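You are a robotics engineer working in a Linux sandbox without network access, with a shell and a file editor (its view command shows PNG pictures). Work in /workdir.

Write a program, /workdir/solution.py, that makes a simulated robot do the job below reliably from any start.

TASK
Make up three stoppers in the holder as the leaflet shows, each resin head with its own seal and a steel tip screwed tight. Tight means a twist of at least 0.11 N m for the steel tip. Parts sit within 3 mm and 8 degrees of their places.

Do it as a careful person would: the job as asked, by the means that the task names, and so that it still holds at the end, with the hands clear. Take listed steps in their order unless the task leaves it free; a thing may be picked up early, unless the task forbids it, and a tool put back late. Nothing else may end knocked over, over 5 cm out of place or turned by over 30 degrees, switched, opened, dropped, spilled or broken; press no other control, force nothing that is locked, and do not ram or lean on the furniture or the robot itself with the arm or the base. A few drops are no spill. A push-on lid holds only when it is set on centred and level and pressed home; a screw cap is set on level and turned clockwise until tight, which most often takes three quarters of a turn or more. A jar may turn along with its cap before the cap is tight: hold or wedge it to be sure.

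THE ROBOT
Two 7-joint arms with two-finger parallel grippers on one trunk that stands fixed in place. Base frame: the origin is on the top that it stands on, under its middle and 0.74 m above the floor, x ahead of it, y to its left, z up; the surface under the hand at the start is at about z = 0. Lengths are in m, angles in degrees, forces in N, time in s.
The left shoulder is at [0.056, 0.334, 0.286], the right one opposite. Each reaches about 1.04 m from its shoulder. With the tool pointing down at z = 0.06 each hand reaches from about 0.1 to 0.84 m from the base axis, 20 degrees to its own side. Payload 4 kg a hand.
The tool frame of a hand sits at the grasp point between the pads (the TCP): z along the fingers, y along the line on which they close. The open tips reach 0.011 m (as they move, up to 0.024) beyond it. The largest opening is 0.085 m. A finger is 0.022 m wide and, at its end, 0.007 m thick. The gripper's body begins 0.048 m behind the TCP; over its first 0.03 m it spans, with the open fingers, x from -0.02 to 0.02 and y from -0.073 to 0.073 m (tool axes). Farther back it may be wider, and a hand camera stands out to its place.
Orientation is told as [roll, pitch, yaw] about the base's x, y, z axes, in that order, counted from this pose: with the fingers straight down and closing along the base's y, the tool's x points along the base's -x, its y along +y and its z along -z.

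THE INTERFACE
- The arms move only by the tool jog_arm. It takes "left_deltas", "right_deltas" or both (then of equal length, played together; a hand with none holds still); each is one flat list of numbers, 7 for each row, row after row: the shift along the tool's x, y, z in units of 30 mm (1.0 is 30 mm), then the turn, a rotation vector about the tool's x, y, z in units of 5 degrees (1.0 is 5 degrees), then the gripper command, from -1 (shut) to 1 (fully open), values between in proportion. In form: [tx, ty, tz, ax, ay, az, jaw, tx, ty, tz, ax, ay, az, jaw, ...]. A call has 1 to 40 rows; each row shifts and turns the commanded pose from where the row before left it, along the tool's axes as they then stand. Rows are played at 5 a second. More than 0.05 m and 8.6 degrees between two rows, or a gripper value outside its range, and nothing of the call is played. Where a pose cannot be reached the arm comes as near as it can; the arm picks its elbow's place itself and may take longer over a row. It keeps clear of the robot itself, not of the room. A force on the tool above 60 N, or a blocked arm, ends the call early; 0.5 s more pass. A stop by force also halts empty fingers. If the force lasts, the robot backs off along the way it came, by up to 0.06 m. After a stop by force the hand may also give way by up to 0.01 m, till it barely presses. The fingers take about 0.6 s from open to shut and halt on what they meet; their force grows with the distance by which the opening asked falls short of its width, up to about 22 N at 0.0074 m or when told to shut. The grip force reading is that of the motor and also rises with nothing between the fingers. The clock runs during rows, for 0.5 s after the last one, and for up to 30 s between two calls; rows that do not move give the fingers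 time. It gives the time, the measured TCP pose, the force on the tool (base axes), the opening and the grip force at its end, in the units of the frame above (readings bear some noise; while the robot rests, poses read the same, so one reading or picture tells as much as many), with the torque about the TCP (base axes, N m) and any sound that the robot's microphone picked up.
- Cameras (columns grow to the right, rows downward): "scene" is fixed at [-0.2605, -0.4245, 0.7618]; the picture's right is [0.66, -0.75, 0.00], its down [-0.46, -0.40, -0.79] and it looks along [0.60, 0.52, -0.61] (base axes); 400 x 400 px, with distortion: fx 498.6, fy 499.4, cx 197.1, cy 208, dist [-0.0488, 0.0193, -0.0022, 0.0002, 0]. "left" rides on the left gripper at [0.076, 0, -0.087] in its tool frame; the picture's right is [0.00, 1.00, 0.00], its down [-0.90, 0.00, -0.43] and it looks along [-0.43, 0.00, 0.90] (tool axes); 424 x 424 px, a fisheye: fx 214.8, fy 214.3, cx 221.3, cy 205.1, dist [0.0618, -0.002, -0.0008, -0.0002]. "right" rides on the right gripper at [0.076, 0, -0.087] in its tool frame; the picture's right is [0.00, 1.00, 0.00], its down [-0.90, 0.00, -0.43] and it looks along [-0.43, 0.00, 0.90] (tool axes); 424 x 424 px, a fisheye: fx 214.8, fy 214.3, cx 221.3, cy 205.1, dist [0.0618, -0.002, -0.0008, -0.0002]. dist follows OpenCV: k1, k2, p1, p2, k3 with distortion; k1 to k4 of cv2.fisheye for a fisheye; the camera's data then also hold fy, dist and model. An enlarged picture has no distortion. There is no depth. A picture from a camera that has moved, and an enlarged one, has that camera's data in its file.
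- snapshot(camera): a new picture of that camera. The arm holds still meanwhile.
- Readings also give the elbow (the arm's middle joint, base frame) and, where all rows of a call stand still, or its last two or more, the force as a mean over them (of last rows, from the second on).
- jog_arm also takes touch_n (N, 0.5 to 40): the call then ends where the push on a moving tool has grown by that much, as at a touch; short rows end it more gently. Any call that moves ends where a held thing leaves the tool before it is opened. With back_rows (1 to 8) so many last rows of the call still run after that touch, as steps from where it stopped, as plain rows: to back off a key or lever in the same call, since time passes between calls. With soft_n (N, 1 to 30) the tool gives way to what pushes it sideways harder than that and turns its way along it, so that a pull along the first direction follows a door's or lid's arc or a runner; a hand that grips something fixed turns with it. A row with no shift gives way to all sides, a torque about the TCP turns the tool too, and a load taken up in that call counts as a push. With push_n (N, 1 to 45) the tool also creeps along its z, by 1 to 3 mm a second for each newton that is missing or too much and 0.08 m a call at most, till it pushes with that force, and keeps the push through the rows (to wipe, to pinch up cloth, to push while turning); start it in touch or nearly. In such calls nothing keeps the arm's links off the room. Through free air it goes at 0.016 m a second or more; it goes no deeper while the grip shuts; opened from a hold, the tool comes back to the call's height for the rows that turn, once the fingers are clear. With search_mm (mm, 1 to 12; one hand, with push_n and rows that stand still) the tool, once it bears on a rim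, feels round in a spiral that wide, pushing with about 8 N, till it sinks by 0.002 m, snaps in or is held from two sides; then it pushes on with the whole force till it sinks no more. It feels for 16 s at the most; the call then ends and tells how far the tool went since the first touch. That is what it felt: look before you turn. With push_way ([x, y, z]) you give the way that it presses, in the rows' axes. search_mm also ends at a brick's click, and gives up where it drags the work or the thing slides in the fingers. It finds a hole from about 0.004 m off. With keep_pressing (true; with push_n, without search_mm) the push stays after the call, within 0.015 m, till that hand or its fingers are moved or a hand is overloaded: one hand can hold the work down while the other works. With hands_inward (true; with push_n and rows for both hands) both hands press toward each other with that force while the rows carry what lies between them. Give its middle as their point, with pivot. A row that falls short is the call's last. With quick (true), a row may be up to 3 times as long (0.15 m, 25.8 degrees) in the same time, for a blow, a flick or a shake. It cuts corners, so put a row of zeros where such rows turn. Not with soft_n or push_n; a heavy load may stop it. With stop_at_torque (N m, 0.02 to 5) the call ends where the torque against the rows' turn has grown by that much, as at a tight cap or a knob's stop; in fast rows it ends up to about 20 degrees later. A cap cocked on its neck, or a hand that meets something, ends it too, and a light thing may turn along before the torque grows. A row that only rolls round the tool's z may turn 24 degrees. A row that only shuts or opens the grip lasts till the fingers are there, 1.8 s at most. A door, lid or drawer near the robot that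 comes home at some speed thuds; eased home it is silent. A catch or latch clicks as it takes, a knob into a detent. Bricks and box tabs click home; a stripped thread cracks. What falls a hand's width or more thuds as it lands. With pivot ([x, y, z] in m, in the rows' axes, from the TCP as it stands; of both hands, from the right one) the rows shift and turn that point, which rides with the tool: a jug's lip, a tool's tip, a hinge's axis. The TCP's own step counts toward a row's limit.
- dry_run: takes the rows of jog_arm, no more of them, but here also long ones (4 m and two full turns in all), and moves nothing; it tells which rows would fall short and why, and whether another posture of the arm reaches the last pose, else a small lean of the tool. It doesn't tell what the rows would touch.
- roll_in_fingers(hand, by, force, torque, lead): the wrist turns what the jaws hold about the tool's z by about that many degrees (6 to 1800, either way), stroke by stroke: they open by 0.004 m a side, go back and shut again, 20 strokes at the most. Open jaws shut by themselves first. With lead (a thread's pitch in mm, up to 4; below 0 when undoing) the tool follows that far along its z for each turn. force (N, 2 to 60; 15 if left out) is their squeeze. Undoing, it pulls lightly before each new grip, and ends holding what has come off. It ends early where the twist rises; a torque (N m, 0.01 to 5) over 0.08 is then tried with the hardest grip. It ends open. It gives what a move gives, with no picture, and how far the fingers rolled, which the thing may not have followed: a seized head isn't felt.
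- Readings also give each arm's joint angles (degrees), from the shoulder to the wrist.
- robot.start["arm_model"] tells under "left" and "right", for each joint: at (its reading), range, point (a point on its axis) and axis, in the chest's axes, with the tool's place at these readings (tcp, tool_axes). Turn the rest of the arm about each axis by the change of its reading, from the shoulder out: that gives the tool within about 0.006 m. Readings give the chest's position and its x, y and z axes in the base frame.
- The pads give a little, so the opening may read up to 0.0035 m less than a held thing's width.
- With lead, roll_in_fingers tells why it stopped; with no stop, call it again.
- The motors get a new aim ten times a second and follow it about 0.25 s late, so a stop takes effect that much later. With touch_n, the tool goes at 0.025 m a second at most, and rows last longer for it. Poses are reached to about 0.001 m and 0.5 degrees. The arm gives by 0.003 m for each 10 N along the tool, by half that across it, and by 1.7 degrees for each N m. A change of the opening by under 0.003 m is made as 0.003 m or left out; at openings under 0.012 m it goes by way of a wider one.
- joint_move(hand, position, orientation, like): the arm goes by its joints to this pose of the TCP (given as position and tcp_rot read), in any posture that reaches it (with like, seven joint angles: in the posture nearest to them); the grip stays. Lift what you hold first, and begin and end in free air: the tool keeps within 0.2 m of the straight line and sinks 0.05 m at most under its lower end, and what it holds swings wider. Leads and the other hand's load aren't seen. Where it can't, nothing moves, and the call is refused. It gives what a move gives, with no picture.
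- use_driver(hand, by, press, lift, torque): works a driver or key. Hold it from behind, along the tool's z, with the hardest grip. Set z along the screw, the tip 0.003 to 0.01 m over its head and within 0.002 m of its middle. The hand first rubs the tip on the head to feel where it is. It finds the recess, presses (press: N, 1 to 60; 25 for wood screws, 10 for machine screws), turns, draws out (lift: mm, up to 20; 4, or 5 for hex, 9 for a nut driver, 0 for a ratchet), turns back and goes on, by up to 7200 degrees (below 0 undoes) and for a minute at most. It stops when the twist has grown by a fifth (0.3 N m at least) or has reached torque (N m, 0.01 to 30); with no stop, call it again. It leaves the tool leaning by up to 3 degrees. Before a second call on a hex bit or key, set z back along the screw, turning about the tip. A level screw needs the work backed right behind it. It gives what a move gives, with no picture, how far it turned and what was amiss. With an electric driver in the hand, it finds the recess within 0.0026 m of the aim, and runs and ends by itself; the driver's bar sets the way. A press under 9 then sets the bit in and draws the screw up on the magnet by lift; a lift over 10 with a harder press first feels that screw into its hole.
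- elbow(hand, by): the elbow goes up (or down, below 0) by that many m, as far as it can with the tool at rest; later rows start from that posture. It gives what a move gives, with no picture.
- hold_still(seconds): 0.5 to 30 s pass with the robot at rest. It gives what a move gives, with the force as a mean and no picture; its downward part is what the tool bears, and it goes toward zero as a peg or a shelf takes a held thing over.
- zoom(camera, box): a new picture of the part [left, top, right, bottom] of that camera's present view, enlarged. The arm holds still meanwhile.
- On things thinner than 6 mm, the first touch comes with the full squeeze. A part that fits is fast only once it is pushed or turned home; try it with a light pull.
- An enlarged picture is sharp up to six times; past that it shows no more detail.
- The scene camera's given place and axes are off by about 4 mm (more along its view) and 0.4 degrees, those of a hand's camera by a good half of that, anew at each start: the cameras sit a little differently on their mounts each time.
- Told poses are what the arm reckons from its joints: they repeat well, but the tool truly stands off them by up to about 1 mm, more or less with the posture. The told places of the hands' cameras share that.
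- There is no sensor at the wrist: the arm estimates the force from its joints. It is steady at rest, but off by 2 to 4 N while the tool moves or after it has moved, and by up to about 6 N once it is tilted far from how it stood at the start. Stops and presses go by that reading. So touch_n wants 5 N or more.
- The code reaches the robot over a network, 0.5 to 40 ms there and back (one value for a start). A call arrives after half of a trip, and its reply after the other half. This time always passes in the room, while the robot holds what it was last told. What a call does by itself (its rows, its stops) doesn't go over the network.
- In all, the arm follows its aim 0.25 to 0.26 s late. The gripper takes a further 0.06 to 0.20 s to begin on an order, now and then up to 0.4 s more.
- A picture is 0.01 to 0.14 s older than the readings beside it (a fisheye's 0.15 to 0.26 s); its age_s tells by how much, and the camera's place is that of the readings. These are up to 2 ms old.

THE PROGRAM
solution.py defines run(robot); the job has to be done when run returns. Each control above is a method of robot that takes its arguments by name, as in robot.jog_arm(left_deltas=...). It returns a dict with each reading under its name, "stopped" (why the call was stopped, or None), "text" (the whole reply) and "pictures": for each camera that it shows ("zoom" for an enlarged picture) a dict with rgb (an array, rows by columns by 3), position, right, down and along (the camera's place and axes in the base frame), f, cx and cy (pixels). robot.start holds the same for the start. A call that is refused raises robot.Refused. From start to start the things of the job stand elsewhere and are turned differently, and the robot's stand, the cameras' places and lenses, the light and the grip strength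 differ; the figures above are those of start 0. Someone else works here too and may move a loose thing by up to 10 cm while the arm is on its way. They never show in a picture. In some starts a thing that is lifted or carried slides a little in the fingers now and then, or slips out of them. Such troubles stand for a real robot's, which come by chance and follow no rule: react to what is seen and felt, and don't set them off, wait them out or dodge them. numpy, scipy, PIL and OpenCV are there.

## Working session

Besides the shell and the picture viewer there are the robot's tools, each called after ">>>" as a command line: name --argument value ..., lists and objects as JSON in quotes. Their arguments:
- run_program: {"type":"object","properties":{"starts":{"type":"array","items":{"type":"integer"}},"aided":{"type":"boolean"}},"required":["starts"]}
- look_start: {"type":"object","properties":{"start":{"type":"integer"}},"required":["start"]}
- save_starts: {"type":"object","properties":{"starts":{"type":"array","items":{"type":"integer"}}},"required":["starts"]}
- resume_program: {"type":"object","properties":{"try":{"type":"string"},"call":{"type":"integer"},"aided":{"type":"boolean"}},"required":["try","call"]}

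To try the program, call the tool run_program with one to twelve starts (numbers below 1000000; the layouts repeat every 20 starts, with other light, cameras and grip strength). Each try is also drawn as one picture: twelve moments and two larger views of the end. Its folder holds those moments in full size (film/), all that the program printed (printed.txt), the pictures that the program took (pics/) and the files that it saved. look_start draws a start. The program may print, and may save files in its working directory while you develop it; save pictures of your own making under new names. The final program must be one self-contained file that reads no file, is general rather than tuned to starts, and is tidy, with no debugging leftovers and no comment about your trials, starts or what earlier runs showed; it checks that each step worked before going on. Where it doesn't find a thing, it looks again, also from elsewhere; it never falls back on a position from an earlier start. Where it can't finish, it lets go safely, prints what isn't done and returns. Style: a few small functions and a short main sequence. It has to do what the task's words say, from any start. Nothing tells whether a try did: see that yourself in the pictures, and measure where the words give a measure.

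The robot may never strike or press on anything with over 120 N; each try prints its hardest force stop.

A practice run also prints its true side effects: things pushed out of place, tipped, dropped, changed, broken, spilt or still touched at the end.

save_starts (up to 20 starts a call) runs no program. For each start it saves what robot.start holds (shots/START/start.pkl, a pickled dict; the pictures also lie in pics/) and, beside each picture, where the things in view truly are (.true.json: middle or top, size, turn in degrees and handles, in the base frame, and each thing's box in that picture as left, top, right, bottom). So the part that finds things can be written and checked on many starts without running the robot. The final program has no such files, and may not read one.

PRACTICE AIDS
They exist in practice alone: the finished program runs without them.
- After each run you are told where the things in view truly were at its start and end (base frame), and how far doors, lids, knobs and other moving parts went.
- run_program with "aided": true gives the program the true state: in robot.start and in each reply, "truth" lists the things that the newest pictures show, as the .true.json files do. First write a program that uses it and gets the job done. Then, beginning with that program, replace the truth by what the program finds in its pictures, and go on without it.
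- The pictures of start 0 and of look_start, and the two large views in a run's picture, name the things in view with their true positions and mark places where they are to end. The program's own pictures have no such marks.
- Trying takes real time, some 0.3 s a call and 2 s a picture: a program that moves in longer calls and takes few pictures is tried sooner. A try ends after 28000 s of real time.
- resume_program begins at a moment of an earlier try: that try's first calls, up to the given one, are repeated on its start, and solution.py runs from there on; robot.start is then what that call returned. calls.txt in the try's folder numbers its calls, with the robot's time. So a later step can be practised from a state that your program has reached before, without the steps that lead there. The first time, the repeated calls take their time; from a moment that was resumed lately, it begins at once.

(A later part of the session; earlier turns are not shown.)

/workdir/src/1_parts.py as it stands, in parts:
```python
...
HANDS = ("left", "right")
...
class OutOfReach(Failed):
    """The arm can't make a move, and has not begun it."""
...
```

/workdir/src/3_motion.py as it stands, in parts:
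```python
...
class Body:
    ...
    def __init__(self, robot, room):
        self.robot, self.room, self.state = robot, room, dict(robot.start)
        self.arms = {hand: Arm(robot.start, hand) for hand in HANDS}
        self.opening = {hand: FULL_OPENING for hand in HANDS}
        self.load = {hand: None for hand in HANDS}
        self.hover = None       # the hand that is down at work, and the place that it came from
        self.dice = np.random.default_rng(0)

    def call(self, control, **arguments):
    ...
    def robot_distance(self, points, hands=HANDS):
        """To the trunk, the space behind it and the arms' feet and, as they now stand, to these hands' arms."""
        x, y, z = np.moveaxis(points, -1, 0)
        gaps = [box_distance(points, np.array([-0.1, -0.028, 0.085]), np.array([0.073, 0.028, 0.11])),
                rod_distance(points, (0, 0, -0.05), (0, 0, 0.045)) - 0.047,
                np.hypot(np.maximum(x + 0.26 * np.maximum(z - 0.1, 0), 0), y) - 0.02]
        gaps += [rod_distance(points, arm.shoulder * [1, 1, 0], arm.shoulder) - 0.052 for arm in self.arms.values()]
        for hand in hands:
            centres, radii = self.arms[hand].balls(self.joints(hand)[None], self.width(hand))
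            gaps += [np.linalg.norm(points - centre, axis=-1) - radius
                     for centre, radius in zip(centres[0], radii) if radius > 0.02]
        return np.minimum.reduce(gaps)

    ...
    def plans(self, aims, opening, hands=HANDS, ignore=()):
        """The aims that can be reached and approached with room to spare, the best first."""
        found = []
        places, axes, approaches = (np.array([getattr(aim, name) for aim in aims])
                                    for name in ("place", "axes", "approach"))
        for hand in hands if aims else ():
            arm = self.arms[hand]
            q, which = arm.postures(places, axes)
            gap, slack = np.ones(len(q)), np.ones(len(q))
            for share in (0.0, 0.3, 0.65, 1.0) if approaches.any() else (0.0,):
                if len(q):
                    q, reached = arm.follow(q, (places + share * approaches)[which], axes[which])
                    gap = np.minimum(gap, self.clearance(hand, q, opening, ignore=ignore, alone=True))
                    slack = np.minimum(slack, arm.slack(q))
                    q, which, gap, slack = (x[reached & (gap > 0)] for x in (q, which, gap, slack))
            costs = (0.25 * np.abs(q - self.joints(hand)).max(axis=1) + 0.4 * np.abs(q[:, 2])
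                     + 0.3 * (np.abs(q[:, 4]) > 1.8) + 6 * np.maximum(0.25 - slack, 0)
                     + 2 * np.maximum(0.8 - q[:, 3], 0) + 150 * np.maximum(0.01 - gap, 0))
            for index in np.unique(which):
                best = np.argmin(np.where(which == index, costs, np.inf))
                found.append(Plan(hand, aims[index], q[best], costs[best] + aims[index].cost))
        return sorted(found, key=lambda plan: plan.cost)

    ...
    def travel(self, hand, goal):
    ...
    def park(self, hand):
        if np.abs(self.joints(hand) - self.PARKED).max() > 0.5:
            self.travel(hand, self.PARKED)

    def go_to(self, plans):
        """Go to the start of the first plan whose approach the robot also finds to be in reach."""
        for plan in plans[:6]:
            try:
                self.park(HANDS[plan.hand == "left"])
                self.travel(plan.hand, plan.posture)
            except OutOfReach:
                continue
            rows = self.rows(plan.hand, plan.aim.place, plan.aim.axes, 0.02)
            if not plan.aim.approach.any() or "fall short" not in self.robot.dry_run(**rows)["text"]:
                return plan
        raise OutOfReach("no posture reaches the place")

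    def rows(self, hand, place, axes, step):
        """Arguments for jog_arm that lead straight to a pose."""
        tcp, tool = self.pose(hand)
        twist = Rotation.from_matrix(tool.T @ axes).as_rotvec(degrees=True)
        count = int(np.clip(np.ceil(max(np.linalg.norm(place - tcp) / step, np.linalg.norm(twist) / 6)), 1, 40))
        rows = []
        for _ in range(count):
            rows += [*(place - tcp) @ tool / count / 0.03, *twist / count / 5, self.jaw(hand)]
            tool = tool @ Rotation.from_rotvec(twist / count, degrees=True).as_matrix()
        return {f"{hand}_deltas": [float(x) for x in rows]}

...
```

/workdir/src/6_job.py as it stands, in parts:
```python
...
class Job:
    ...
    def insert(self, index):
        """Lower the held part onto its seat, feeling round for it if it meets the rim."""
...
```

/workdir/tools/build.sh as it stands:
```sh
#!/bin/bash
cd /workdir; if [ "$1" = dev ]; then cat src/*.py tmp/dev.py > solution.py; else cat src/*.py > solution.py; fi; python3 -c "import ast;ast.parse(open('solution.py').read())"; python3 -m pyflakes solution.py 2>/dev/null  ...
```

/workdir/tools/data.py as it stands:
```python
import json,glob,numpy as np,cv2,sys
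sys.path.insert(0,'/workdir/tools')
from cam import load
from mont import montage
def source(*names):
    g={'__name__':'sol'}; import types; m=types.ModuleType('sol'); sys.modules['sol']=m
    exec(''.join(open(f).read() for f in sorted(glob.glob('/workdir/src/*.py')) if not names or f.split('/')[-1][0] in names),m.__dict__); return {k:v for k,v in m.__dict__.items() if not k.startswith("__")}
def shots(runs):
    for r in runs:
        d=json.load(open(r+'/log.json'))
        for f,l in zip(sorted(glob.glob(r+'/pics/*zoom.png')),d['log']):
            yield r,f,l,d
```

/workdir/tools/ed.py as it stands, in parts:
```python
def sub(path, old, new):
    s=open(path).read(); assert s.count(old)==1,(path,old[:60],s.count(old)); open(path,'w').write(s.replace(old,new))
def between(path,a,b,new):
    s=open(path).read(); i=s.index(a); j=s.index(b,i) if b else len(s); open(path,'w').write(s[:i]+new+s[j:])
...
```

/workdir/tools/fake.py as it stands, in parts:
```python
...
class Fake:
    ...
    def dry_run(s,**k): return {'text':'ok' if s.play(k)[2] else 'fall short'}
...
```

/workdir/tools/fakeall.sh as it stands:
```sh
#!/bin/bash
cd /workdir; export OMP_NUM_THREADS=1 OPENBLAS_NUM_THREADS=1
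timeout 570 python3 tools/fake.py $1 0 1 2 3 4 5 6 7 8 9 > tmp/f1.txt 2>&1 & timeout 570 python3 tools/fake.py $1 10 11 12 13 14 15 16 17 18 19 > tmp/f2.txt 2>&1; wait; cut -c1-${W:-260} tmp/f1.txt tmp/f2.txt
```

```bash
cd /workdir && cat src/4_vision.py src/5_eyes.py
```

```text
class Picture:
    """An enlarged picture with its camera; pixels are complex numbers, column + 1j * row."""

    def __init__(self, data, offset):
        self.axes = np.array([data["right"], data["down"], data["along"]])
        self.eye = data["position"] + offset @ self.axes
        self.f, self.centre = data["f"], complex(data["cx"], data["cy"])
        red, green, blue = cv2.split(np.log(np.float32(data["rgb"]) + 8))
        self.colour = cv2.merge([(red + green + blue) / 3, red - green, blue - green])
        self.fields = {}

    def pixel(self, points, shifts=None):
        """Where the points show; with shifts, one row of pixels for each shift."""
        seen = (points - self.eye) @ self.axes.T
        across, depth = seen[..., 0] + 1j * seen[..., 1], seen[..., 2]
        if shifts is not None:
            x, y, z = (shifts @ self.axes.T).T[..., None]
            across, depth = across + (x + 1j * y), depth + z
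        return self.centre + across * (self.f / np.maximum(depth, 1e-3))

    def point(self, pixel, height):
        """Where the pixel's line of sight is at this height."""
        slope = (pixel - self.centre) / self.f
        ray = np.array([slope.real, slope.imag, 1.0]) @ self.axes
        return self.eye + ray * (height - self.eye[2]) / ray[2]

    def scale(self, point):
        """Pixels to the metre at this point."""
        return self.f / ((point - self.eye) @ self.axes[2])

    def shows(self, points, border=0):
        pixels, (rows, columns) = self.pixel(points), self.colour.shape[:2]
        return np.minimum.reduce([pixels.real, pixels.imag, columns - pixels.real, rows - pixels.imag]) > border

    def outline(self, corners):
        """The strokes, as pairs of corners, that bound a convex body in this picture."""
        pixels = self.pixel(corners)
        ends = corners[cv2.convexHull(np.float32(np.c_[pixels.real, pixels.imag]), returnPoints=False).ravel()]
        return np.stack([ends, np.roll(ends, -1, axis=0)], 1)

    def edges(self, blur):
        """Twice the direction of the edge at each pixel, with a size near 1 on a clear edge."""
        if blur not in self.fields:
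            smooth = cv2.GaussianBlur(self.colour, (0, 0), blur)
            along = cv2.Sobel(smooth, -1, 0, 1) - 1j * cv2.Sobel(smooth, -1, 1, 0)
            along /= np.median(np.abs(along), axis=(0, 1)) + 1e-4
            energy = (np.abs(along) ** 2).sum(axis=2)
            crest = cv2.dilate(energy, np.ones((2 * blur + 1,) * 2))
            self.fields[blur] = np.pad(((along ** 2).sum(axis=2) / (crest + 12))[1:-1, 1:-1], 1)
        return self.fields[blur]


def sample(image, pixels):
    """The image at the nearest pixels; outside it, at its border."""
    rows, columns = (np.clip(x + 0.5, 0, size - 1).astype(int)
                     for x, size in zip((pixels.imag, pixels.real), image.shape))
    return image[rows, columns]


def spread(picture, strokes, count):
    """Points on the strokes, evenly spaced in the picture, and the strokes' directions there."""
    lines = np.diff(picture.pixel(strokes))[:, 0]
    ends = np.cumsum(np.abs(lines))
    way = (np.arange(count) + 0.5) * ends[-1] / count
    which = np.searchsorted(ends, way)
    (first, last), lengths = strokes[which].transpose(1, 0, 2), np.abs(lines[which])
    return last + (first - last) * ((ends[which] - way) / lengths)[:, None], lines[which] / lengths


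def grid(reach, step):
    """Level shifts on a square grid."""
    line = np.arange(-round(reach / step), round(reach / step) + 1) * step
    return np.stack(np.meshgrid(line, line, 0.0), -1).reshape(-1, 3)


def match(picture, shapes, reach, step):
    """The shape whose outline, shifted within reach, lies best on edges; and how well, up to 1."""
    edges = picture.edges(max(1, round(max(0.7 * step, 0.00035) * picture.scale(shapes[0].foot))))
    shifts, found = grid(reach, step), []
    for shape in shapes:
        points, directions = spread(picture, shape.strokes(picture), 120)
        scores = (sample(edges, picture.pixel(points, shifts)) @ directions.conj() ** 2).real / len(points)
        found.append((shape.moved(shifts[scores.argmax()]), scores.max()))
    return max(found, key=lambda pair: pair[1])


def poses(kind, middle):
    """Groups of ways in which a part may rest with its middle over this point of a surface."""
    upright = [Part(kind, middle, yaw) for yaw in (np.arange(0, 360 / kind.flats, 8) if kind.flats else [0])]
    lying = [upright[0].turned(yaw, kind.pitches[0]) for yaw in range(0, 360, 12)]
    return [upright, *(np.array_split(lying, 5) if kind is TIP else [lying])]


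def refine(picture, part):
    for span, reach, step in ((8, 0.002, 0.0005), (3, 0.001, 0.00033)):
        turns = np.linspace(-span, span, 7) if part.lying or part.kind.flats else [0]
        pitches = part.kind.pitches if part.lying else [None]
        part, score = match(picture, [part.turned(t, pitch) for t in turns for pitch in pitches], reach, step)
    return part, score


def colours(picture, part, centre, *sizes):
    """For each list of sizes, samples of the colour on the part's outline, scaled about a point."""
    rim = picture.pixel(spread(picture, picture.outline(part.world(part.kind.body)), 40)[0])
    centre = picture.pixel(centre)
    return [sample(picture.colour, (centre + np.outer(scales, rim - centre)).ravel()) for scales in sizes]


def tint_error(picture, part):
    """How unlike its kind the part looks; glare is left out by judging its most colourful quarter."""
    inside, around = colours(picture, part, part.middle, np.linspace(0.5, 0.95, 6), (1.5, 1.8, 2.1))
    strength = np.linalg.norm(inside[:, 1:], axis=1)
    tint = np.r_[np.median(inside[:, 0]) - np.median(around[:, 0]),
                 np.median(inside[strength >= np.quantile(strength, 0.75), 1:], axis=0)]
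    return np.linalg.norm((tint - part.kind.tint) * [0.3, 1, 1])


def sheen(picture, tip):
    """Steel mirrors the bench but for a bluish sheen: all over a lying tip, at the nose of an upright one."""
    centre = tip.middle if tip.lying else tip.world(0.027 * UP)
    inner, outer, around = (np.mean(colour[:, 2] - colour[:, 1]) for colour in
                            colours(picture, tip, centre, (0.1, 0.2, 0.3, 0.4), (0.7, 0.8, 0.9), (1.5, 1.8, 2.1)))
    if tip.lying:
        return np.clip(inner - around - 0.08, -0.3, 0.03)
    return np.clip(inner - around - 0.1 - 2 * max(outer - around, 0), -0.3, 0.1)


def overflow(picture, part):
    """The share of the outline beyond which the part's colour goes on."""
    inside, beyond, around = colours(picture, part, part.middle, (0.6, 0.8), (1.25,), (1.8, 2.1))
    own, other = (np.linalg.norm((beyond - np.median(colour, axis=0)) * [0.3, 1, 1], axis=1)
                  for colour in (inside, around))
    return np.mean(own < 0.6 * other)


def likeness(picture, part, score):
    """The score of a part's outline, weighed with its colours."""
    score -= max(tint_error(picture, part) - 0.2, 0)
    return score + (sheen(picture, part) if part.kind is TIP else -0.6 * overflow(picture, part))


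def identify(picture, point, kinds, least):
    """The part that rests near this point of a surface, if it is of one of these kinds."""
    found = [refine(picture, match(picture, group, 0.014, 0.001)[0]) for kind in kinds for group in poses(kind, point)]
    scores = [likeness(picture, *pair) for pair in found]
    return found[np.argmax(scores)][0] if max(scores) > least else None


def spots(picture, cells, in_view):
    """Those cells of a square grid at which something small differs from the bench round it."""
    side, scale = round(len(cells) ** 0.5), picture.scale(cells.mean(axis=0))
    coded = np.uint8(np.clip((picture.colour - [4, 0, 0]) * [60, 250, 250] + 128, 0, 255))
    bench = cv2.medianBlur(coded, 2 * round(0.03 * scale) + 1)
    contrast = cv2.GaussianBlur(np.float32(coded) - bench, (0, 0), 0.0015 * scale) / [60, 25, 25]
    contrast = np.minimum(np.linalg.norm(sample(contrast, picture.pixel(cells)), axis=1), 2) * in_view
    contrast = cv2.GaussianBlur(contrast.reshape(side, side), (0, 0), 2.0)
    peaks = (contrast == cv2.dilate(contrast, np.ones((7, 7)))) & (contrast > 0.5)
    return cells[peaks.ravel()][np.argsort(-contrast[peaks])]


def locate_furniture(picture):
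    """The holder and the leaflet in a view of the whole bench, or None."""
    guesses = [Holder(np.array([0.3, y, 0.0]), yaw) for y in (-0.3, 0.0, 0.3) for yaw in range(-88, 90, 4)]
    holder, _ = match(picture, guesses, 0.15, 0.005)
    holder, holder_score = match(picture, [holder.moved(0, t) for t in range(-3, 4)], 0.008, 0.002)
    guesses = [Leaflet(holder.foot + [0.22, 0, 0], yaw) for yaw in range(-30, 31, 2)]
    leaflet, _ = match(picture, guesses, 0.2, 0.005)
    leaflet, leaflet_score = match(picture, [leaflet.moved(0, t / 2) for t in range(-4, 5)], 0.01, 0.002)
    return (holder, leaflet) if holder_score > 0.42 and leaflet_score > 0.5 else None


def measure_holder(picture, holder):
    """Where the holder seems to be, in depth too, and how well it matches there."""
    sight = (holder.foot - picture.eye) / np.linalg.norm(holder.foot - picture.eye)
    for turns, depth, reach, step in (([-1.5, 0, 1.5, 178.5, 180, 181.5], 0.012, 0.015, 0.001),
                                      (np.linspace(-0.8, 0.8, 5), 0.005, 0.0015, 0.0005),
                                      (np.linspace(-0.2, 0.2, 5), 0.0015, 0.0005, 0.00025)):
        guesses = [holder.moved(d * sight, t) for t in turns for d in np.linspace(-depth, depth, 7)]
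        holder, score = match(picture, guesses, reach, step)
    return holder, score


class Eyes:
    """The hand cameras: brings one over a place and takes enlarged pictures."""
    SIGHT = turn("y", -10) @ UP     # a line of sight in the tool frame that passes the fingers

    def __init__(self, body):
        self.body, self.room = body, body.room
        self.lens, self.mount, self.offset = {}, {}, {hand: np.zeros(3) for hand in HANDS}
        for hand in HANDS:
            lens, (tcp, tool) = body.robot.start["pictures"][hand], body.pose(hand)
            self.lens[hand] = lens
            self.mount[hand] = ((lens["position"] - tcp) @ tool,
                                np.array([lens["right"], lens["down"], lens["along"]]) @ tool)

    def viewpoints(self, point, distance, yaws=range(0, 360, 30), hands=HANDS):
        """Plans for a free view of the point, the steepest first."""
        aims = []
        for yaw in yaws:
            for tilt in (10, -2, 22, -15, 35, -30):
                axes = attitude(yaw, tilt)
                sight = axes @ self.SIGHT
                line = point - np.outer(np.arange(0.05, distance, 0.02), sight)
                if self.body.robot_distance(line, ()).min() > 0.012:
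                    place = point - distance * sight - axes @ self.mount[hands[0]][0]
                    aims.append(Aim(place, axes, np.zeros(3), abs(tilt - 10) / 20))
        return self.body.plans(aims, FULL_OPENING, hands)

    def zoom(self, hand, point, radius):
        """An enlarged picture of what lies within the radius round the point."""
        (tcp, tool), (eye, axes), lens = self.body.pose(hand), self.mount[hand], self.lens[hand]
        ray = axes @ ((point - tcp) @ tool - eye)
        angle = np.arctan2(np.hypot(*ray[:2]), ray[2])
        reach = lens["f"] * angle * (1 + lens["dist"][0] * angle ** 2)
        middle = np.array([lens["cx"], lens["cy"]]) + reach * ray[:2] / (np.hypot(*ray[:2]) + 1e-9)
        half = max(lens["f"] * np.arctan(radius / np.linalg.norm(ray)), 16)
        middle = np.clip(middle, half, len(lens["rgb"]) - half)
        box = np.r_[middle - half, middle + half].round().astype(int).tolist()
        return Picture(self.body.call("zoom", camera=hand, box=box)["pictures"]["zoom"], self.offset[hand])

    def settle(self):
        self.body.call("hold_still", seconds=0.5)

    def look_at(self, point, distance, radius, **choices):
        hand = self.body.go_to(self.viewpoints(point, distance, **choices)).hand
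        self.settle()
        return hand, self.zoom(hand, point, radius)

    def survey(self):
        """Find the holder and the leaflet from high above, if need be from several sides."""
        for point, yaw in (((0.33, -0.1, 0), 0), ((0.3, -0.2, 0), 30), ((0.3, 0.1, 0), -30), ((0.3, -0.1, 0), 60)):
            with suppress(Failed):
                found = locate_furniture(self.look_at(np.array(point), 0.55, 0.45, yaws=(yaw,))[1])
                if found:
                    self.room.holder, self.room.leaflet = found
                    return
        raise Failed("the holder and the leaflet were not found")

    def calibrate(self):
        """Views of the holder from round about tell its place and how each camera truly sits."""
        rows, feet, yaws = [0.1 * np.eye(8)[2:]], [np.zeros(6)], []
        for index, hand in enumerate(HANDS):
            for yaw in (0, 120, 240):
                with suppress(Failed):
                    _, picture = self.look_at(self.room.holder.foot + UP * HOLDER_SIZE[2], 0.28, 0.135,
                                              yaws=(yaw - 30, yaw, yaw + 30), hands=(hand,))
                    holder, score = measure_holder(picture, self.room.holder)
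                    if score > 0.55:
                        rows.append(np.c_[np.eye(3, 2), np.kron(np.eye(2)[index], -picture.axes.T)])
                        feet.append(holder.foot)
                        yaws.append(holder.yaw)
        if len(yaws) < 2:
            raise Failed("the holder could not be measured")
        solved = np.linalg.lstsq(np.vstack(rows), np.concatenate(feet), rcond=None)[0]
        self.room.holder = Holder(np.r_[solved[:2], 0.0], np.median(yaws))
        self.offset = dict(zip(HANDS, solved[2:].reshape(2, 3)))

    def gaps(self, picture, points):
        """How closely the lines of sight to these points pass the furniture and the robot."""
        heights = np.r_[0.002, 0.012, 0.02, 0.027, np.arange(0.04, 0.55 * picture.eye[2], 0.022)]
        shares = (heights - points[:, 2:]) / (picture.eye[2] - points[:, 2:])
        lines = points[:, None] + shares[..., None] * (picture.eye - points)[:, None]
        gaps = np.minimum.reduce([self.room.holder.distance(lines), self.room.leaflet.distance(lines) - 0.004,
                                  self.body.robot_distance(lines)]).min(axis=1)
        return np.where(picture.shows(points), gaps, -1)

    def scan(self, point, distance):
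        """Bring up to date what is known to lie round a point of the bench."""
        room, raised = self.room, 0.012 * UP
        hand, picture = self.look_at(point, distance, 0.375 * distance)
        cells = point + raised + grid(0.55 * distance, 0.004)
        places = spots(picture, cells, self.gaps(picture, cells) > 0.003) - raised

        def gone(place):
            return (self.in_view(picture, place[None])[0]
                    and not np.any(np.linalg.norm((places - place)[:, :2], axis=1) < 0.02))

        room.loose = [part for part in room.loose if not gone(part.middle)]
        room.others = [place for place in room.others if not gone(place + raised)]
        for place in places[picture.shows(places + raised, 12) & room.in_use(places)]:
            if room.things_distance(place[None])[0] > 0.004:
                part = identify(self.zoom(hand, place + raised, 0.045), place, (*HEADS, *SEALS, TIP), 0.4)
                if part and room.things_distance(part.middle[None])[0] > 0:
                    room.loose.append(part)
                elif not part and self.gaps(picture, place[None] + raised)[0] > 0.02:
                    room.others.append(place)
        return picture

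    def in_view(self, picture, points):
        return picture.shows(points, 24) & (self.gaps(picture, points) > 0.008)

    def search(self, near, distance=0.48):
        """Scan ever farther from a point, till no part is missing or the whole bench has been seen."""
        cells = self.room.bench(0.025) + 0.012 * UP
        cells = cells[self.body.robot_distance(cells, ()) > 0.012]
        for _ in range(30):
            if not (self.room.missing() and len(cells)):
                break
            worth = np.exp(-np.linalg.norm((cells - near)[:, :2], axis=1) / 0.12)
            apart = np.linalg.norm(cells[:, None] - cells, axis=2)
            best = np.argmax((apart < 0.33 * distance) @ worth)
            seen = apart[best] < 0.04
            with suppress(Failed):
                seen |= self.in_view(self.scan(cells[best] * [1, 1, 0], distance), cells)
            cells = cells[~seen]

    def confirm(self, hand, part):
        """Whether the part shows at its place, from where the hand is or else from straight above."""
        def shown(picture):
            seen, score = refine(picture, part)
            return score > 0.35 and tint_error(picture, seen) < 0.5

        return shown(self.zoom(hand, part.middle, 0.045)) or shown(self.look_at(part.middle, 0.2, 0.045)[1])
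```

```bash
cd /workdir && cat src/6_job.py; cat tools/ed.py; cat tools/sum.sh; cat tools/fake.py
```

```text
def finger_ends(kind, axes):
    """The two corners of a finger's end, from the TCP, as they stand when it holds the part."""
    return finger_reach(kind.width) * axes[:, 2] + np.outer([-1, 1], FINGER_HALF * axes[:, 0])


def grasp(part, yaw, tilt):
    """The aim for taking a part round its thickest place."""
    axes = attitude(yaw, tilt)
    ends = finger_ends(part.kind, axes)
    contact = ends.mean(axis=0) + np.sign(tilt) * (ends[0] - ends[1]) / 4
    waist = part.world(UP * min(0.4 * part.kind.width, 0.013))
    height = part.foot[2] + (0.0015 if part.lying else part.kind.grip) - ends[:, 2].min()
    return Aim(np.r_[(waist - contact)[:2], height], axes, 0.06 * UP, abs(tilt) / 15, part)


def slanted(aim):
    """The same aim, approached from the side that the hand leans to."""
    return replace(aim, approach=0.03 * UP - 0.045 * aim.axes[:, 2], cost=aim.cost + 0.5)


def standing_grasp(part, tilt):
    """The aim for taking a lying part from the side of its point, with its base left free."""
    aim, axis = grasp(part, part.yaw + 180 * (tilt < 0), tilt), part.axes[:, 2]
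    free = ((aim.place + finger_ends(part.kind, aim.axes) - part.base) @ axis).min()
    slide = (part.kind.margin - free) * axis * [1, 1, 0] / (1 - axis[2] ** 2)
    return replace(aim, place=aim.place + slide, cost=0.0)


def yaws_alike(kind):
    return np.arange(0, 360, 360 / (kind.flats or 24))


def upright_grasps(part, tilts):
    aims = [grasp(part, part.yaw + 90 + yaw, tilt) for yaw in yaws_alike(part.kind) for tilt in tilts]
    return aims + [slanted(aim) for aim in aims if aim.cost]


def standing_grasps(part):
    return [standing_grasp(part, tilt) for tilt in (-25 - part.pitch, -22 - part.pitch, 60, 66)]


def lying_grasps(part, skews):
    return [grasp(part, part.yaw + skew + flip, tilt)
            for skew in skews for flip in (0, 180) for tilt in (0, -10, 10, -22, 22, -38, 38)]


def carry(part, aim, target, rise):
    """The aim that sets a part, which was taken at an aim, down as the target."""
    turning = target.axes @ part.axes.T
    return Aim(target.base + turning @ (aim.place - part.base), turning @ aim.axes, rise * UP, part=target)


def holds(plans):
    """The plans in groups of the same hand and tilt."""
    groups = {}
    for plan in plans:
        groups.setdefault((plan.hand, round(plan.aim.axes[2, 0], 2)), []).append(plan)
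    return list(groups.values())


class Job:
    """Takes the parts one at a time and fits them."""
    ATTEMPTS = 12

    def __init__(self, robot):
        self.room = Room()
        self.body = Body(robot, self.room)
        self.eyes = Eyes(self.body)
        self.held = None        # the hand, the part as it was taken and the aim at which it was

    def look_round(self):
        for hand in HANDS:
            x, y, z = self.body.pose(hand)[0]
            for place in ((x - 0.03, y, max(z, 0.33)), (0.32, y, 0.35)):
                self.body.jog(hand, np.array(place), step=0.03)
        self.eyes.survey()
        self.eyes.calibrate()
        self.eyes.search(self.room.holder.foot)

    def seat_plans(self, hand, part, aim, index):
        """Ways to bring a part, held as at the aim, to its seat."""
        kind, holder = part.kind, self.room.holder
        seats = [Part(kind, holder.pocket(index) + kind.seat * UP, holder.yaw + yaw) for yaw in yaws_alike(kind)]
        aims = [carry(part, aim, seat, kind.entry - kind.seat + 0.035) for seat in seats]
        return self.body.plans(aims, kind.opening, (hand,), ignore=self.room.fitted[index])

    def fitting_plans(self, part, index, ignore=()):
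        """Ways to take an upright part so that the same hand can fit it."""
        aims = upright_grasps(part, (0,) if part.kind is TIP else (0, -15, 15, -28, 28))
        options = []
        for plans in holds(self.body.plans(aims, part.kind.opening, ignore=[part, *ignore])):
            if not options or plans[0].cost < min(cost for cost, _ in options):
                seats = self.seat_plans(plans[0].hand, part, plans[0].aim, index)
                options += [(plans[0].cost + seat.cost, plans) for seat in seats[:1]]
        return min(options, key=lambda option: option[0])[1] if options else []

    def free_spots(self, part):
        """Places on the bench with room round them, well apart, the handiest for this part first."""
        room, points = self.room, self.room.bench(0.03) + 0.01 * UP
        gaps = np.minimum.reduce([room.things_distance(points, [part]), room.furniture_distance(points),
                                  room.leaflet.distance(points) - 0.03, self.body.robot_distance(points, ()) - 0.05])
        costs = sum(np.linalg.norm(points - near, axis=1) for near in (part.foot, room.holder.foot))
        order, spots = np.argsort(costs - 8 * np.minimum(gaps, 0.08)), []
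        for point in points[order][gaps[order] > 0.04] * [1, 1, 0]:
            if all(np.linalg.norm(point - spot) > 0.065 for spot in spots):
                spots.append(point)
        return spots[:20]

    def spot_plans(self, hand, part, aim, pitch, index=None):
        """Ways to set a part, held as at the aim, on a free spot; with an index, one that leads on to that stopper."""
        body, kind, found = self.body, part.kind, []
        for rank, spot in enumerate(self.free_spots(part)):
            aims = [carry(part, aim, Part(kind, spot, yaw, pitch), 0.06) for yaw in range(0, 360, 20)]
            plans = body.plans(aims, kind.opening, (hand,), ignore=[part])
            if index is not None and pitch is None:
                plans = [plan for plan in plans[:2] if self.fitting_plans(plan.aim.part, index, [part])]
            elif index is not None:
                aims = [standing_grasps(plan.aim.part)[0] for plan in plans]
                onward = {plan.aim.part: plan.cost for plan in body.plans(aims, kind.opening, ignore=[part])[::-1]}
                plans = [replace(plan, cost=(plan.cost + onward[plan.aim.part]) / 2)
                         for plan in plans if plan.aim.part in onward]
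            found = sorted(found + plans, key=lambda plan: plan.cost)
            if found and found[0].cost < 1.3 + 0.1 * rank:
                break
        return found

    def take(self, part, plans, opening):
        """Take the part if a last look finds it where it was; tells whether it did."""
        body, kind = self.body, part.kind
        plan = body.go_to(plans)
        body.set_jaws(plan.hand, opening)
        picture = self.eyes.zoom(plan.hand, part.middle, 0.045)
        seen = identify(picture, np.r_[part.middle[:2], part.foot[2]], [kind], 0.3)
        self.room.loose.remove(part)
        if seen is None:
            raise Failed(f"the {kind.name} is no longer where it was")
        period = 360 if part.lying else 360 / (kind.flats or np.inf)
        turned = (seen.yaw - part.yaw + period / 2) % period - period / 2 if period else 0.0
        if seen.lying != part.lying or abs(turned) > 10 or np.linalg.norm(seen.middle - part.middle) > 0.005:
            self.room.loose.append(seen)
            return False
        part, aim = replace(part, foot=seen.foot, yaw=part.yaw + turned), plan.aim
        aim = carry(aim.part, aim, part, 0.0)
        if body.feel_down(plan.hand, aim.place, aim.axes) > 0.003:
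            raise Failed(f"the fingers met something beside the {kind.name}")
        body.set_jaws(plan.hand, 0.0)
        if not kind.width - 0.004 < body.width(plan.hand) < opening - 0.003:
            body.set_jaws(plan.hand, opening)
            raise Failed(f"the fingers did not close on the {kind.name}")
        body.load[plan.hand], self.held = kind, (plan.hand, part, aim)
        body.back_out()
        return True

    def put_down(self, plans):
        plan = self.body.go_to(plans)
        hand, aim = plan.hand, plan.aim
        if self.body.feel_down(hand, aim.place - 0.004 * UP, aim.axes, force=5) > 0.016:
            self.room.others.append(aim.part.foot)
            raise Failed("something lies on the free spot")
        self.body.set_jaws(hand, self.body.width(hand) + 0.016)
        self.room.loose.append(aim.part)
        self.body.back_out()

    def restage(self, part, index):
        """Stand or move a part so that it is a step nearer to being fitted; tells if there is a way to."""
        kind = part.kind
        if part.lying:
            choices = [(standing_grasps(part), kind.opening, None),
                       (lying_grasps(part, [0]), kind.opening, part.pitch),
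                       (lying_grasps(part, [-15, 15, -30, 30]), kind.opening + 0.006, part.pitch),
                       (lying_grasps(part, [-60, 60, 90]), 2 * part.bounds[2] + 0.008, part.pitch)]
        else:
            choices = [(upright_grasps(part, (0, -15, 15, -30, 30, 45, 60)), kind.opening, None)]
        for aims, opening, pitch in choices:
            for plans in holds(self.body.plans(aims, opening, ignore=[part])):
                if self.spot_plans(plans[0].hand, part, plans[0].aim, pitch, index):
                    if self.take(part, plans, opening):
                        self.put_down(self.spot_plans(*self.held, pitch, index))
                    return True
        return False

    def insert(self, index):
        """Lower the held part onto its seat, feeling round for it if it meets the rim."""
        body, (hand, part, _) = self.body, self.held
        aim, kind = body.go_to(self.seat_plans(*self.held, index)).aim, part.kind
        allowed = min(0.4 * (kind.entry - kind.seat), 0.006)
        if body.feel_down(hand, aim.place - 0.004 * UP, aim.axes) - 0.004 > allowed:
            body.stay(hand, 2, push_n=10, search_mm=5, push_way=(-UP @ aim.axes).tolist())
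            if body.pose(hand)[0][2] - aim.place[2] > allowed:
                raise Failed(f"the {kind.name} did not go down onto its seat")
        return aim.part

    def screw_tight(self, hand):
        """Roll the tip down its thread till the twist has risen well over what counts as tight."""
        self.body.load[hand] = None
        for _ in range(5):
            stopped = self.body.call("roll_in_fingers", hand=hand, by=900, force=15,
                                     torque=TIGHT, lead=THREAD_PITCH)["stopped"]
            if stopped and "rose to the torque" in stopped:
                return
        raise Failed(f"the tip did not come tight: {stopped}")

    def fit(self, part, plans, index):
        if not self.take(part, plans, part.kind.opening):
            return
        hand, seated = self.held[0], self.insert(index)
        if part.kind is TIP:
            self.screw_tight(hand)
            seated = seated.moved(-THREAD_LENGTH * UP)
        self.body.set_jaws(hand, part.kind.opening)
        self.body.back_out()
        self.room.fitted[index].append(seated)
        if not self.eyes.confirm(hand, seated):
            self.room.fitted[index].remove(seated)
            raise Failed(f"the {part.kind.name} is not on its seat")

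    def recover(self, kind):
        """Come up, lay down what is held, and look for whatever has gone astray."""
        self.body.back_out()
        if any(self.body.load.values()):
            self.put_down(self.spot_plans(*self.held, self.held[1].pitch))
        near = min((self.body.pose(hand)[0] for hand in HANDS), key=lambda tcp: tcp[2])
        for distance in (0.42, 0.3):
            self.eyes.search(near, distance)
            if any(part.kind is kind for part in self.room.loose):
                return
            self.room.others = []
        raise Unfinished(f"the {kind.name} was not found")

    def advance(self, kind, index):
        """Fit a part of this kind or else make that easier, if need be by moving a neighbour away."""
        loose, pocket = self.room.loose, self.room.holder.pocket(index)
        parts = sorted((part for part in loose if part.kind is kind),
                       key=lambda part: part.lying + np.linalg.norm(part.foot - pocket))
        for part in parts:
            plans = [] if part.lying else self.fitting_plans(part, index)
            if plans:
                return self.fit(part, plans, index)
            if self.restage(part, index):
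                return None
        for other in sorted(loose, key=lambda other: np.linalg.norm(other.middle - parts[0].middle))[1:4]:
            if self.restage(other, [other.kind in kinds for kinds in STOPPERS].index(True)):
                return None
        loose.remove(parts[0])
        raise Failed(f"the {kind.name} can't be taken where it lies")

    def add(self, kind, index):
        """Fit a part of this kind to a stopper, whatever has to be done first."""
        count, trouble = len(self.room.fitted[index]), False
        for _ in range(self.ATTEMPTS):
            try:
                if trouble or not any(part.kind is kind for part in self.room.loose):
                    self.recover(kind)
                trouble = False
                self.advance(kind, index)
            except Failed as failure:
                print(f"Trying again: {failure}.")
                trouble = True
            if len(self.room.fitted[index]) > count:
                return
        raise Unfinished(f"the {kind.name} could not be fitted")

    def withdraw(self):
        """Leave nothing in the fingers, and take the hands away."""
        with suppress(Failed):
            self.body.back_out()
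            if any(self.body.load.values()):
                self.put_down(self.spot_plans(*self.held, self.held[1].pitch))
        for hand in HANDS:
            with suppress(Failed):
                self.body.park(hand)


def run(robot):
    job = Job(robot)
    try:
        job.look_round()
        for step in range(3):
            for index, kinds in enumerate(STOPPERS):
                job.add(kinds[step], index)
        print("All three stoppers are made up.")
    except (Failed, Unfinished) as failure:
        left = [f"{kind.name} in the {kinds[0].name}'s pocket"
                for kinds, fitted in zip(STOPPERS, job.room.fitted) for kind in kinds[len(fitted):]]
        print(f"Stopping: {failure}. Not done: {'; '.join(left)}.")
    job.withdraw()
def sub(path, old, new):
    s=open(path).read(); assert s.count(old)==1,(path,old[:60],s.count(old)); open(path,'w').write(s.replace(old,new))
def between(path,a,b,new):
    s=open(path).read(); i=s.index(a); j=s.index(b,i) if b else len(s); open(path,'w').write(s[:i]+new+s[j:])
P,A,M,V,EY,J=('src/1_parts.py','src/2_arm.py','src/3_motion.py','src/4_vision.py','src/5_eyes.py','src/6_job.py')
#!/bin/bash
# short summary of dev runs
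for r in "$@"; do echo "== $r: calls $(tail -1 $r/log.txt)"; grep -e PRINT -e REFUSED -e Traceback -e dry_run $r/log.txt | cut -c1-${W:-170}; done
"""offline planner test: python3 tools/fake.py seed starts..."""
import os,sys,pickle,time,json,glob; sys.path.insert(0,'/workdir/tools')
import numpy as np
from data import source
source(); import sol
from sol import *
def layout(s):
    T={}
    for f in glob.glob(f'/workdir/shots/{s}/pics/*.true.json'):
        d=json.load(open(f)); d=d if isinstance(d,list) else d.get('things',d)
        for t in d: T[(t['name'],tuple(round(x,3) for x in t['centre'][:2]))]=t
    return list(T.values())
class Fake:
    class Refused(Exception): pass
    def __init__(s,n):
        s.start=pickle.load(open(f'/workdir/shots/{n}/start.pkl','rb')); s.arms={h:Arm(s.start,h) for h in HANDS}
        s.q={h:np.radians(s.start[h+'_joint angles']) for h in HANDS}; s.w={h:0.085 for h in HANDS}; s.n=0; s.width=0.02; s.short=0
    def reply(s,stopped=None):
        s.n+=1; r={'stopped':stopped,'text':''}
        for h in HANDS:
            tcp,tool,_,_=s.arms[h].forward(s.q[h][None])
            r[h+'_position']=tcp[0]; r[h+'_tcp_rot']=Rotation.from_matrix(tool[0]@FINGERS_DOWN).as_euler('xyz',degrees=True); r[h+'_joint angles']=np.degrees(s.q[h]); r[h+'_gripper_width']=s.w[h]; r[h+'_force']=[0,0,0]
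        return r
    def joint_move(s,hand,position,orientation,like): s.q[hand]=np.radians(like); return s.reply()
    def play(s,k):
        h='left' if 'left_deltas' in k else 'right'; q=s.q[h][None]; tcp,tool,_,_=s.arms[h].forward(q); tcp,tool=tcp[0],tool[0]; ok=True
        for r in np.reshape(k[h+'_deltas'],(-1,7)):
            tcp=tcp+tool@r[:3]*0.03; tool=tool@Rotation.from_rotvec(r[3:6]*5,degrees=True).as_matrix(); q,o=s.arms[h].follow(q,tcp[None],tool[None]); ok&=o[0]
        return h,q[0],ok,(r[6]+1)/2*0.085
    def jog_arm(s,**k):
        h,q,ok,w=s.play(k); s.q[h]=q; s.w[h]=w if w>0.001 else s.width; s.short+=not ok; return s.reply()
    def dry_run(s,**k): return {'text':'ok' if s.play(k)[2] else 'fall short'}
    def hold_still(s,seconds): return s.reply()
    def roll_in_fingers(s,hand,**k): s.w[hand]=0.03; return s.reply('rose to the torque')
def trial(n,seed,verbose=False,shuffle=0.0):
    rng=np.random.default_rng(seed*100+n); T=layout(n); robot=Fake(n); job=Job(robot); room=job.room
    fb=[t for t in T if t['name']=='funnel block']; c=np.array(fb[0]['centre'][:2])-[0.12,0.435] if fb else np.array([0.22,-0.225])
    room.holder=Holder(np.r_[c,0],0.0); L=[t for t in T if t['name']=='leaflet'][0]; ly=(L['yaw']+45)%90-45
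    room.leaflet=Leaflet(np.r_[L['centre'][:2],0]-turn('z',ly)@[0.0965,0,0],ly)
    seals=list(rng.permutation(3)); parts=[]
    for t in T:
        p=np.r_[t['centre'][:2],0]
        if 'resin head' in t['name']: parts.append(Part([h for h in HEADS if h.name[:3]==t['name'][:3]][0],p,t['yaw']))
        elif 'seal' in t['name']: parts.append(Part(SEALS[seals.pop()],p))
        elif t['name']=='steel tip': parts.append(Part(TIP,p).turned(rng.uniform(0,360),t['tilt']-90))
    for k in seals: parts.append(Part(SEALS[k],np.array([0.02,-0.087,0])))
    room.loose=parts
    if shuffle:
        for i,p in enumerate(parts):
            for _ in range(50):
                a=rng.uniform(0,6.3); q=p.moved(rng.uniform(0.03,shuffle)*np.array([np.cos(a),np.sin(a),0])); m=q.middle[None]; r=q.bounds[2]+0.012
                if min(room.things_distance(m,[p])[0],room.holder.distance(m)[0],room.leaflet.distance(m)[0],job.body.robot_distance(m,())[0])>r and m[0,0]>-0.04: parts[i]=q; break
    costs=[]; og=job.body.go_to
    def go(plans):
        p=og(plans); costs.append(p.cost); return p
    job.body.go_to=go
    log=[]; takes=[0]
    def ident(pic,point,kinds,*a):
        takes[0]+=1; p=min(room.loose,key=lambda p:np.linalg.norm((p.middle-point)[:2])); robot.width=p.kind.width; return p
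    sol.identify=ident; job.eyes.zoom=lambda *a:None; job.eyes.confirm=lambda *a:True
    def search(*a,**k):
        for p in parts:
            if p.kind in room.missing() and p not in room.loose and not any(p is t for t in taken): room.loose.append(p)
    taken=[]; parts=list(parts); job.eyes.search=search
    old=job.take
    def take(part,*a):
        r=old(part,*a); taken.append(part); return r
    job.take=take
    oldp=job.put_down
    def put(*a):
        oldp(*a); p=room.loose[-1]; parts.append(p); log.append(f"{p.kind.name[:5]}>{'L' if p.lying else 'U'}{np.round(p.foot[:2]*100).astype(int).tolist()}")
    job.put_down=put
    sol.print=lambda *a:log.append(' '.join(a)); t0=time.process_time()
    for h in HANDS:
        x,y,z=job.body.pose(h)[0]; job.body.jog(h,np.array([0.32,y,0.35]),step=0.03)
    ok=True
    try:
        for step in range(3):
            for index,kinds in enumerate(STOPPERS): job.add(kinds[step],index)
    except (Failed,Unfinished) as e: ok=False; log.append('STOP '+str(e))
    job.withdraw()
    if os.environ.get("C"): print(np.round(costs,1).tolist())
    bad=[l for l in log if 'Trying' in l or 'STOP' in l]
    print(n,seed,'ok ' if ok else 'BAD','takes',takes[0],'calls',robot.n,'short',robot.short,f'cpu {time.process_time()-t0:.0f}',(log if verbose else list(dict.fromkeys(bad))),flush=True)
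    return job
if __name__=='__main__':
    import os
    for n in (map(int,sys.argv[2:]) if sys.argv[2:] else range(20)): trial(n,int(sys.argv[1]),os.environ.get('V'),float(os.environ.get('S',0)))
```

```bash
cd /workdir && ls runs | tail -12; for d in runs/014*; do ls $d | head -3; done; W=330 tools/sum.sh $(ls -d runs/014*/ ) 2>&1 | cut -c1-330 | awk '!s[substr($0,index($0,"]"))]++' | head -60
```

```text
011_start17
011_start8
012_start9
013_start9
014_start17
014_start18
014_start2
014_start8
015_start9
016_start9
017_start17
018_start17
calls.txt
film
film.png
calls.txt
film
film.png
calls.txt
film
film.png
calls.txt
film
film.png
== runs/014_start17/: calls [232] cpu 22.294079393
[166] joint_move REFUSED it found no way there; nothing moved
[168] dry_run left hand would fall short: row 1, 2, 3, 4 (row 1: the arm would meet the robot's body; short by 0.009 m and 0.0 degrees; no clear posture reaches the last pose from here; it does with the tool turned by [-10.0, 11.0, 3.0] degrees about the base axes)
[174] PRINT Trying again: no posture reaches the place.
[182] dry_run left hand would fall short: row 1, 2, 3, 4 (row 1: the arm would meet the robot's body; short by 0.01 m and 0.0 degrees; no clear posture reaches the last pose from here; it does with the tool turned by [-10.0, 11.0, 3.0] degrees about the base axes)
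[197] dry_run left hand would fall short: row 1, 2, 3, 4 (row 1: the arm would meet the robot's body; short by 0.011 m and 0.0 degrees; no clear posture reaches the last pose from here; it does with the tool turned by [-10.0, 11.0, 3.0] degrees about the base axes)
[229] PRINT Stopping: the white seal could not be fitted. Not done: steel tip in the square head's pocket; white seal in the six-sided head's pocket; steel tip in the six-sided head's pocket; red seal in the eight-sided head's pocket; steel tip in the eight-sided head's pocket.
== runs/014_start18/: calls [374] cpu 40.636381277
[171] PRINT Trying again: the white seal is no longer where it was.
[231] PRINT Trying again: the steel tip is no longer where it was.
[243] PRINT Trying again: the steel tip slipped out of the fingers.
[369] PRINT Stopping: the steel tip could not be fitted. Not done: steel tip in the six-sided head's pocket; steel tip in the eight-sided head's pocket.
== runs/014_start2/: calls [480] cpu 59.866103074
[119] PRINT Trying again: the eight-sided head is no longer where it was.
[323] PRINT Trying again: the steel tip can't be taken where it lies.
[476] PRINT All three stoppers are made up.
== runs/014_start8/: calls [240] cpu 28.629704607
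[235] PRINT Stopping: the steel tip could not be fitted. Not done: steel tip in the square head's pocket; steel tip in the six-sided head's pocket; steel tip in the eight-sided head's pocket.
```

```bash
cd /workdir && sed -n '/^\[215\]/,/^\[240\]/p' runs/014_start8/log.txt | cut -c1-220 | head -40; echo; cat runs/017_start17/printed.txt | cut -c1-200 | head -20;  cat runs/018_start17/printed.txt | cut -c1-250 | head -30
```

```text
[215] jog_arm left  t=369 [68.6, -63.6, 87.6] [0, -22, 122] w 44.0 F [2.0, 2.4, 2.7]  
[216] IDENTIFY at [74.5, -60.1, 0.0] -> steel tip [76.3, -58.9, 9.3] yaw 2 pitch 8 score 0.55 tint 0.10 TRUE steel tip [76.0, -59.0, 9.0] 3.0 98 cpu 0.1
[217] jog_arm left {'touch_n': 7} t=374 [70.8, -62.6, 26.0] [0, -22, 122] w 44.0 F [-0.7, 1.5, 3.1]  
[218] jog_arm left  t=375 [70.9, -62.8, 26.2] [0, -22, 122] w 30.8 F [-0.6, 1.2, 3.9]  
[219] jog_arm left  t=378 [68.5, -62.8, 87.5] [0, -22, 122] w 30.8 F [0.1, 2.9, 1.0]  
[220] joint_move left  t=380 [83.3, -113.6, 88.8] [-4, -12, 54] w 30.8 F [0.2, 4.1, -0.6]  
[221] joint_move left  t=383 [90.2, -138.8, 87.0] [0, -22, -20] w 30.8 F [3.0, 3.2, 0.4]  
[223] jog_arm left {'touch_n': 5} t=389 [90.4, -138.6, 26.1] [0, -22, -20] w 30.8 F [1.9, 3.3, 1.0] stopped in row 22 (left hand): the force on the tool changed by as much as was asked; the commanded pose now lies on the
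[224] jog_arm left  t=389 [91.0, -139.5, 25.8] [0, -22, -20] w 47.3 F [2.4, 3.1, 0.4]  
[225] jog_arm left  t=392 [90.0, -138.5, 86.9] [0, -22, -20] w 47.3 F [1.6, 2.4, -1.9]  
[225] PUT_DOWN steel tip [88.5, -145.5, 9.3] yaw 220 pitch 8 tilt -22 cpu 0.1
[226] joint_move REFUSED it found no way there; nothing moved
[226] PRINT Trying again: no posture reaches the place.
[227] joint_move REFUSED it found no way there; nothing moved
[227] PRINT Trying again: no posture reaches the place.
[228] joint_move REFUSED it found no way there; nothing moved
[228] PRINT Trying again: no posture reaches the place.
[229] joint_move REFUSED it found no way there; nothing moved
[229] PRINT Trying again: no posture reaches the place.
[230] joint_move REFUSED it found no way there; nothing moved
[230] PRINT Trying again: no posture reaches the place.
[231] joint_move REFUSED it found no way there; nothing moved
[231] PRINT Trying again: no posture reaches the place.
[232] joint_move REFUSED it found no way there; nothing moved
[232] PRINT Trying again: no posture reaches the place.
[233] joint_move REFUSED it found no way there; nothing moved
[233] PRINT Trying again: no posture reaches the place.
[234] joint_move REFUSED it found no way there; nothing moved
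[234] PRINT Trying again: no posture reaches the place.
[235] joint_move REFUSED it found no way there; nothing moved
[235] PRINT Trying again: no posture reaches the place.
[235] PRINT Stopping: the steel tip could not be fitted. Not done: steel tip in the square head's pocket; steel tip in the six-sided head's pocket; steel tip in the eight-sided head's pocket.
[236] joint_move left  t=400 [356.8, -38.2, 309.1] [-22, -6, 45] w 47.3 F [1.2, 2.3, 0.2]  
[237] joint_move left  t=403 [418.5, 163.1, 524.1] [-39, 15, 87] w 47.3 F [1.6, 4.5, -0.8]  
[238] joint_move left  t=405 [401.7, 482.5, 428.0] [-28, 9, 130] w 47.3 F [1.8, 4.8, 1.5]  
[239] joint_move left  t=408 [163.3, 647.0, 339.0] [-17, 4, 171] w 47.3 F [-0.8, 3.4, 0.4]  
[240] joint_move left  t=410 [-76.6, 568.8, 263.4] [-5, 0, -150] w 47.3 F [0.9, 3.4, 0.8]  

Traceback (most recent call last):
  File "solution.py", line 1203, in run
    b.go_to(b.plans([Aim(np.array([0.27,-0.36,0.15]),attitude(180,-15),np.zeros(3))],0.034,(hand,))); b.set_jaws(hand,0.034)
    ~~~~~~~^^^^^^^^^^^^^^^^^^^^^^^^^^^^^^^^^^^^^^^^^^^^^^^^^^^^^^^^^^^^^^^^^^^^^^^^^^^^^^^^^^^^^^^^^
  File "solution.py", line 516, in go_to
    raise OutOfReach("no posture reaches the place")
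<run_path>.OutOfReach: no posture reaches the place
```

```bash
cd /workdir && cat > tmp/e1.py <<'EOF'
import sys; sys.path.insert(0,'tools')
from ed import *
sub(M,'''        self.hover = None       # the hand that is down at work, and the place that it came from
''','''        self.hover = None       # the hand that is down at work, and the place that it came from
        self.refused = {hand: [] for hand in HANDS}     # postures that turned out to be of no use
''')
sub(M,'''arm.shoulder) - 0.052 for''','''arm.shoulder) - 0.058 for''')
sub(M,'''            for index in np.unique(which):
                best''','''            for posture in self.refused[hand]:
                costs[np.abs(q - posture).max(axis=1) < 0.25] = np.inf
            for index in np.unique(which[costs < np.inf]):
                best''')
between(M,'''        for plan in plans[:6]:''','''    def rows(''','''        for plan in plans[:6]:
            with suppress(OutOfReach):
                self.park(HANDS[plan.hand == "left"])
                self.travel(plan.hand, plan.posture)
                rows = self.rows(plan.hand, plan.aim.place, plan.aim.axes, 0.02)
                if not plan.aim.approach.any() or "fall short" not in self.robot.dry_run(**rows)["text"]:
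                    return plan
            self.refused[plan.hand].append(plan.posture)
        raise OutOfReach("no posture reaches the place")

''')
sub(J,'ATTEMPTS = 12','ATTEMPTS = 25')
EOF
python3 tmp/e1.py && tools/build.sh dev && tools/fakeall.sh 1 2>&1 | cut -c1-150
```

```text
0 1 ok  takes 12 calls 173 short 0 cpu 15 []
1 1 ok  takes 14 calls 203 short 0 cpu 16 []
2 1 ok  takes 13 calls 185 short 0 cpu 12 []
3 1 ok  takes 13 calls 174 short 0 cpu 12 []
4 1 ok  takes 15 calls 216 short 0 cpu 15 []
5 1 ok  takes 13 calls 176 short 1 cpu 14 []
6 1 ok  takes 12 calls 176 short 0 cpu 12 []
7 1 ok  takes 13 calls 199 short 0 cpu 13 []
8 1 ok  takes 15 calls 222 short 0 cpu 13 []
9 1 ok  takes 12 calls 165 short 0 cpu 10 []
10 1 ok  takes 14 calls 191 short 0 cpu 12 []
11 1 ok  takes 12 calls 167 short 0 cpu 11 []
12 1 ok  takes 12 calls 159 short 0 cpu 9 []
13 1 ok  takes 12 calls 171 short 0 cpu 11 []
14 1 ok  takes 14 calls 196 short 0 cpu 10 []
15 1 ok  takes 15 calls 210 short 0 cpu 11 []
16 1 ok  takes 14 calls 200 short 0 cpu 13 []
17 1 ok  takes 13 calls 189 short 2 cpu 11 []
18 1 ok  takes 14 calls 196 short 0 cpu 12 []
19 1 ok  takes 13 calls 171 short 1 cpu 10 []
```

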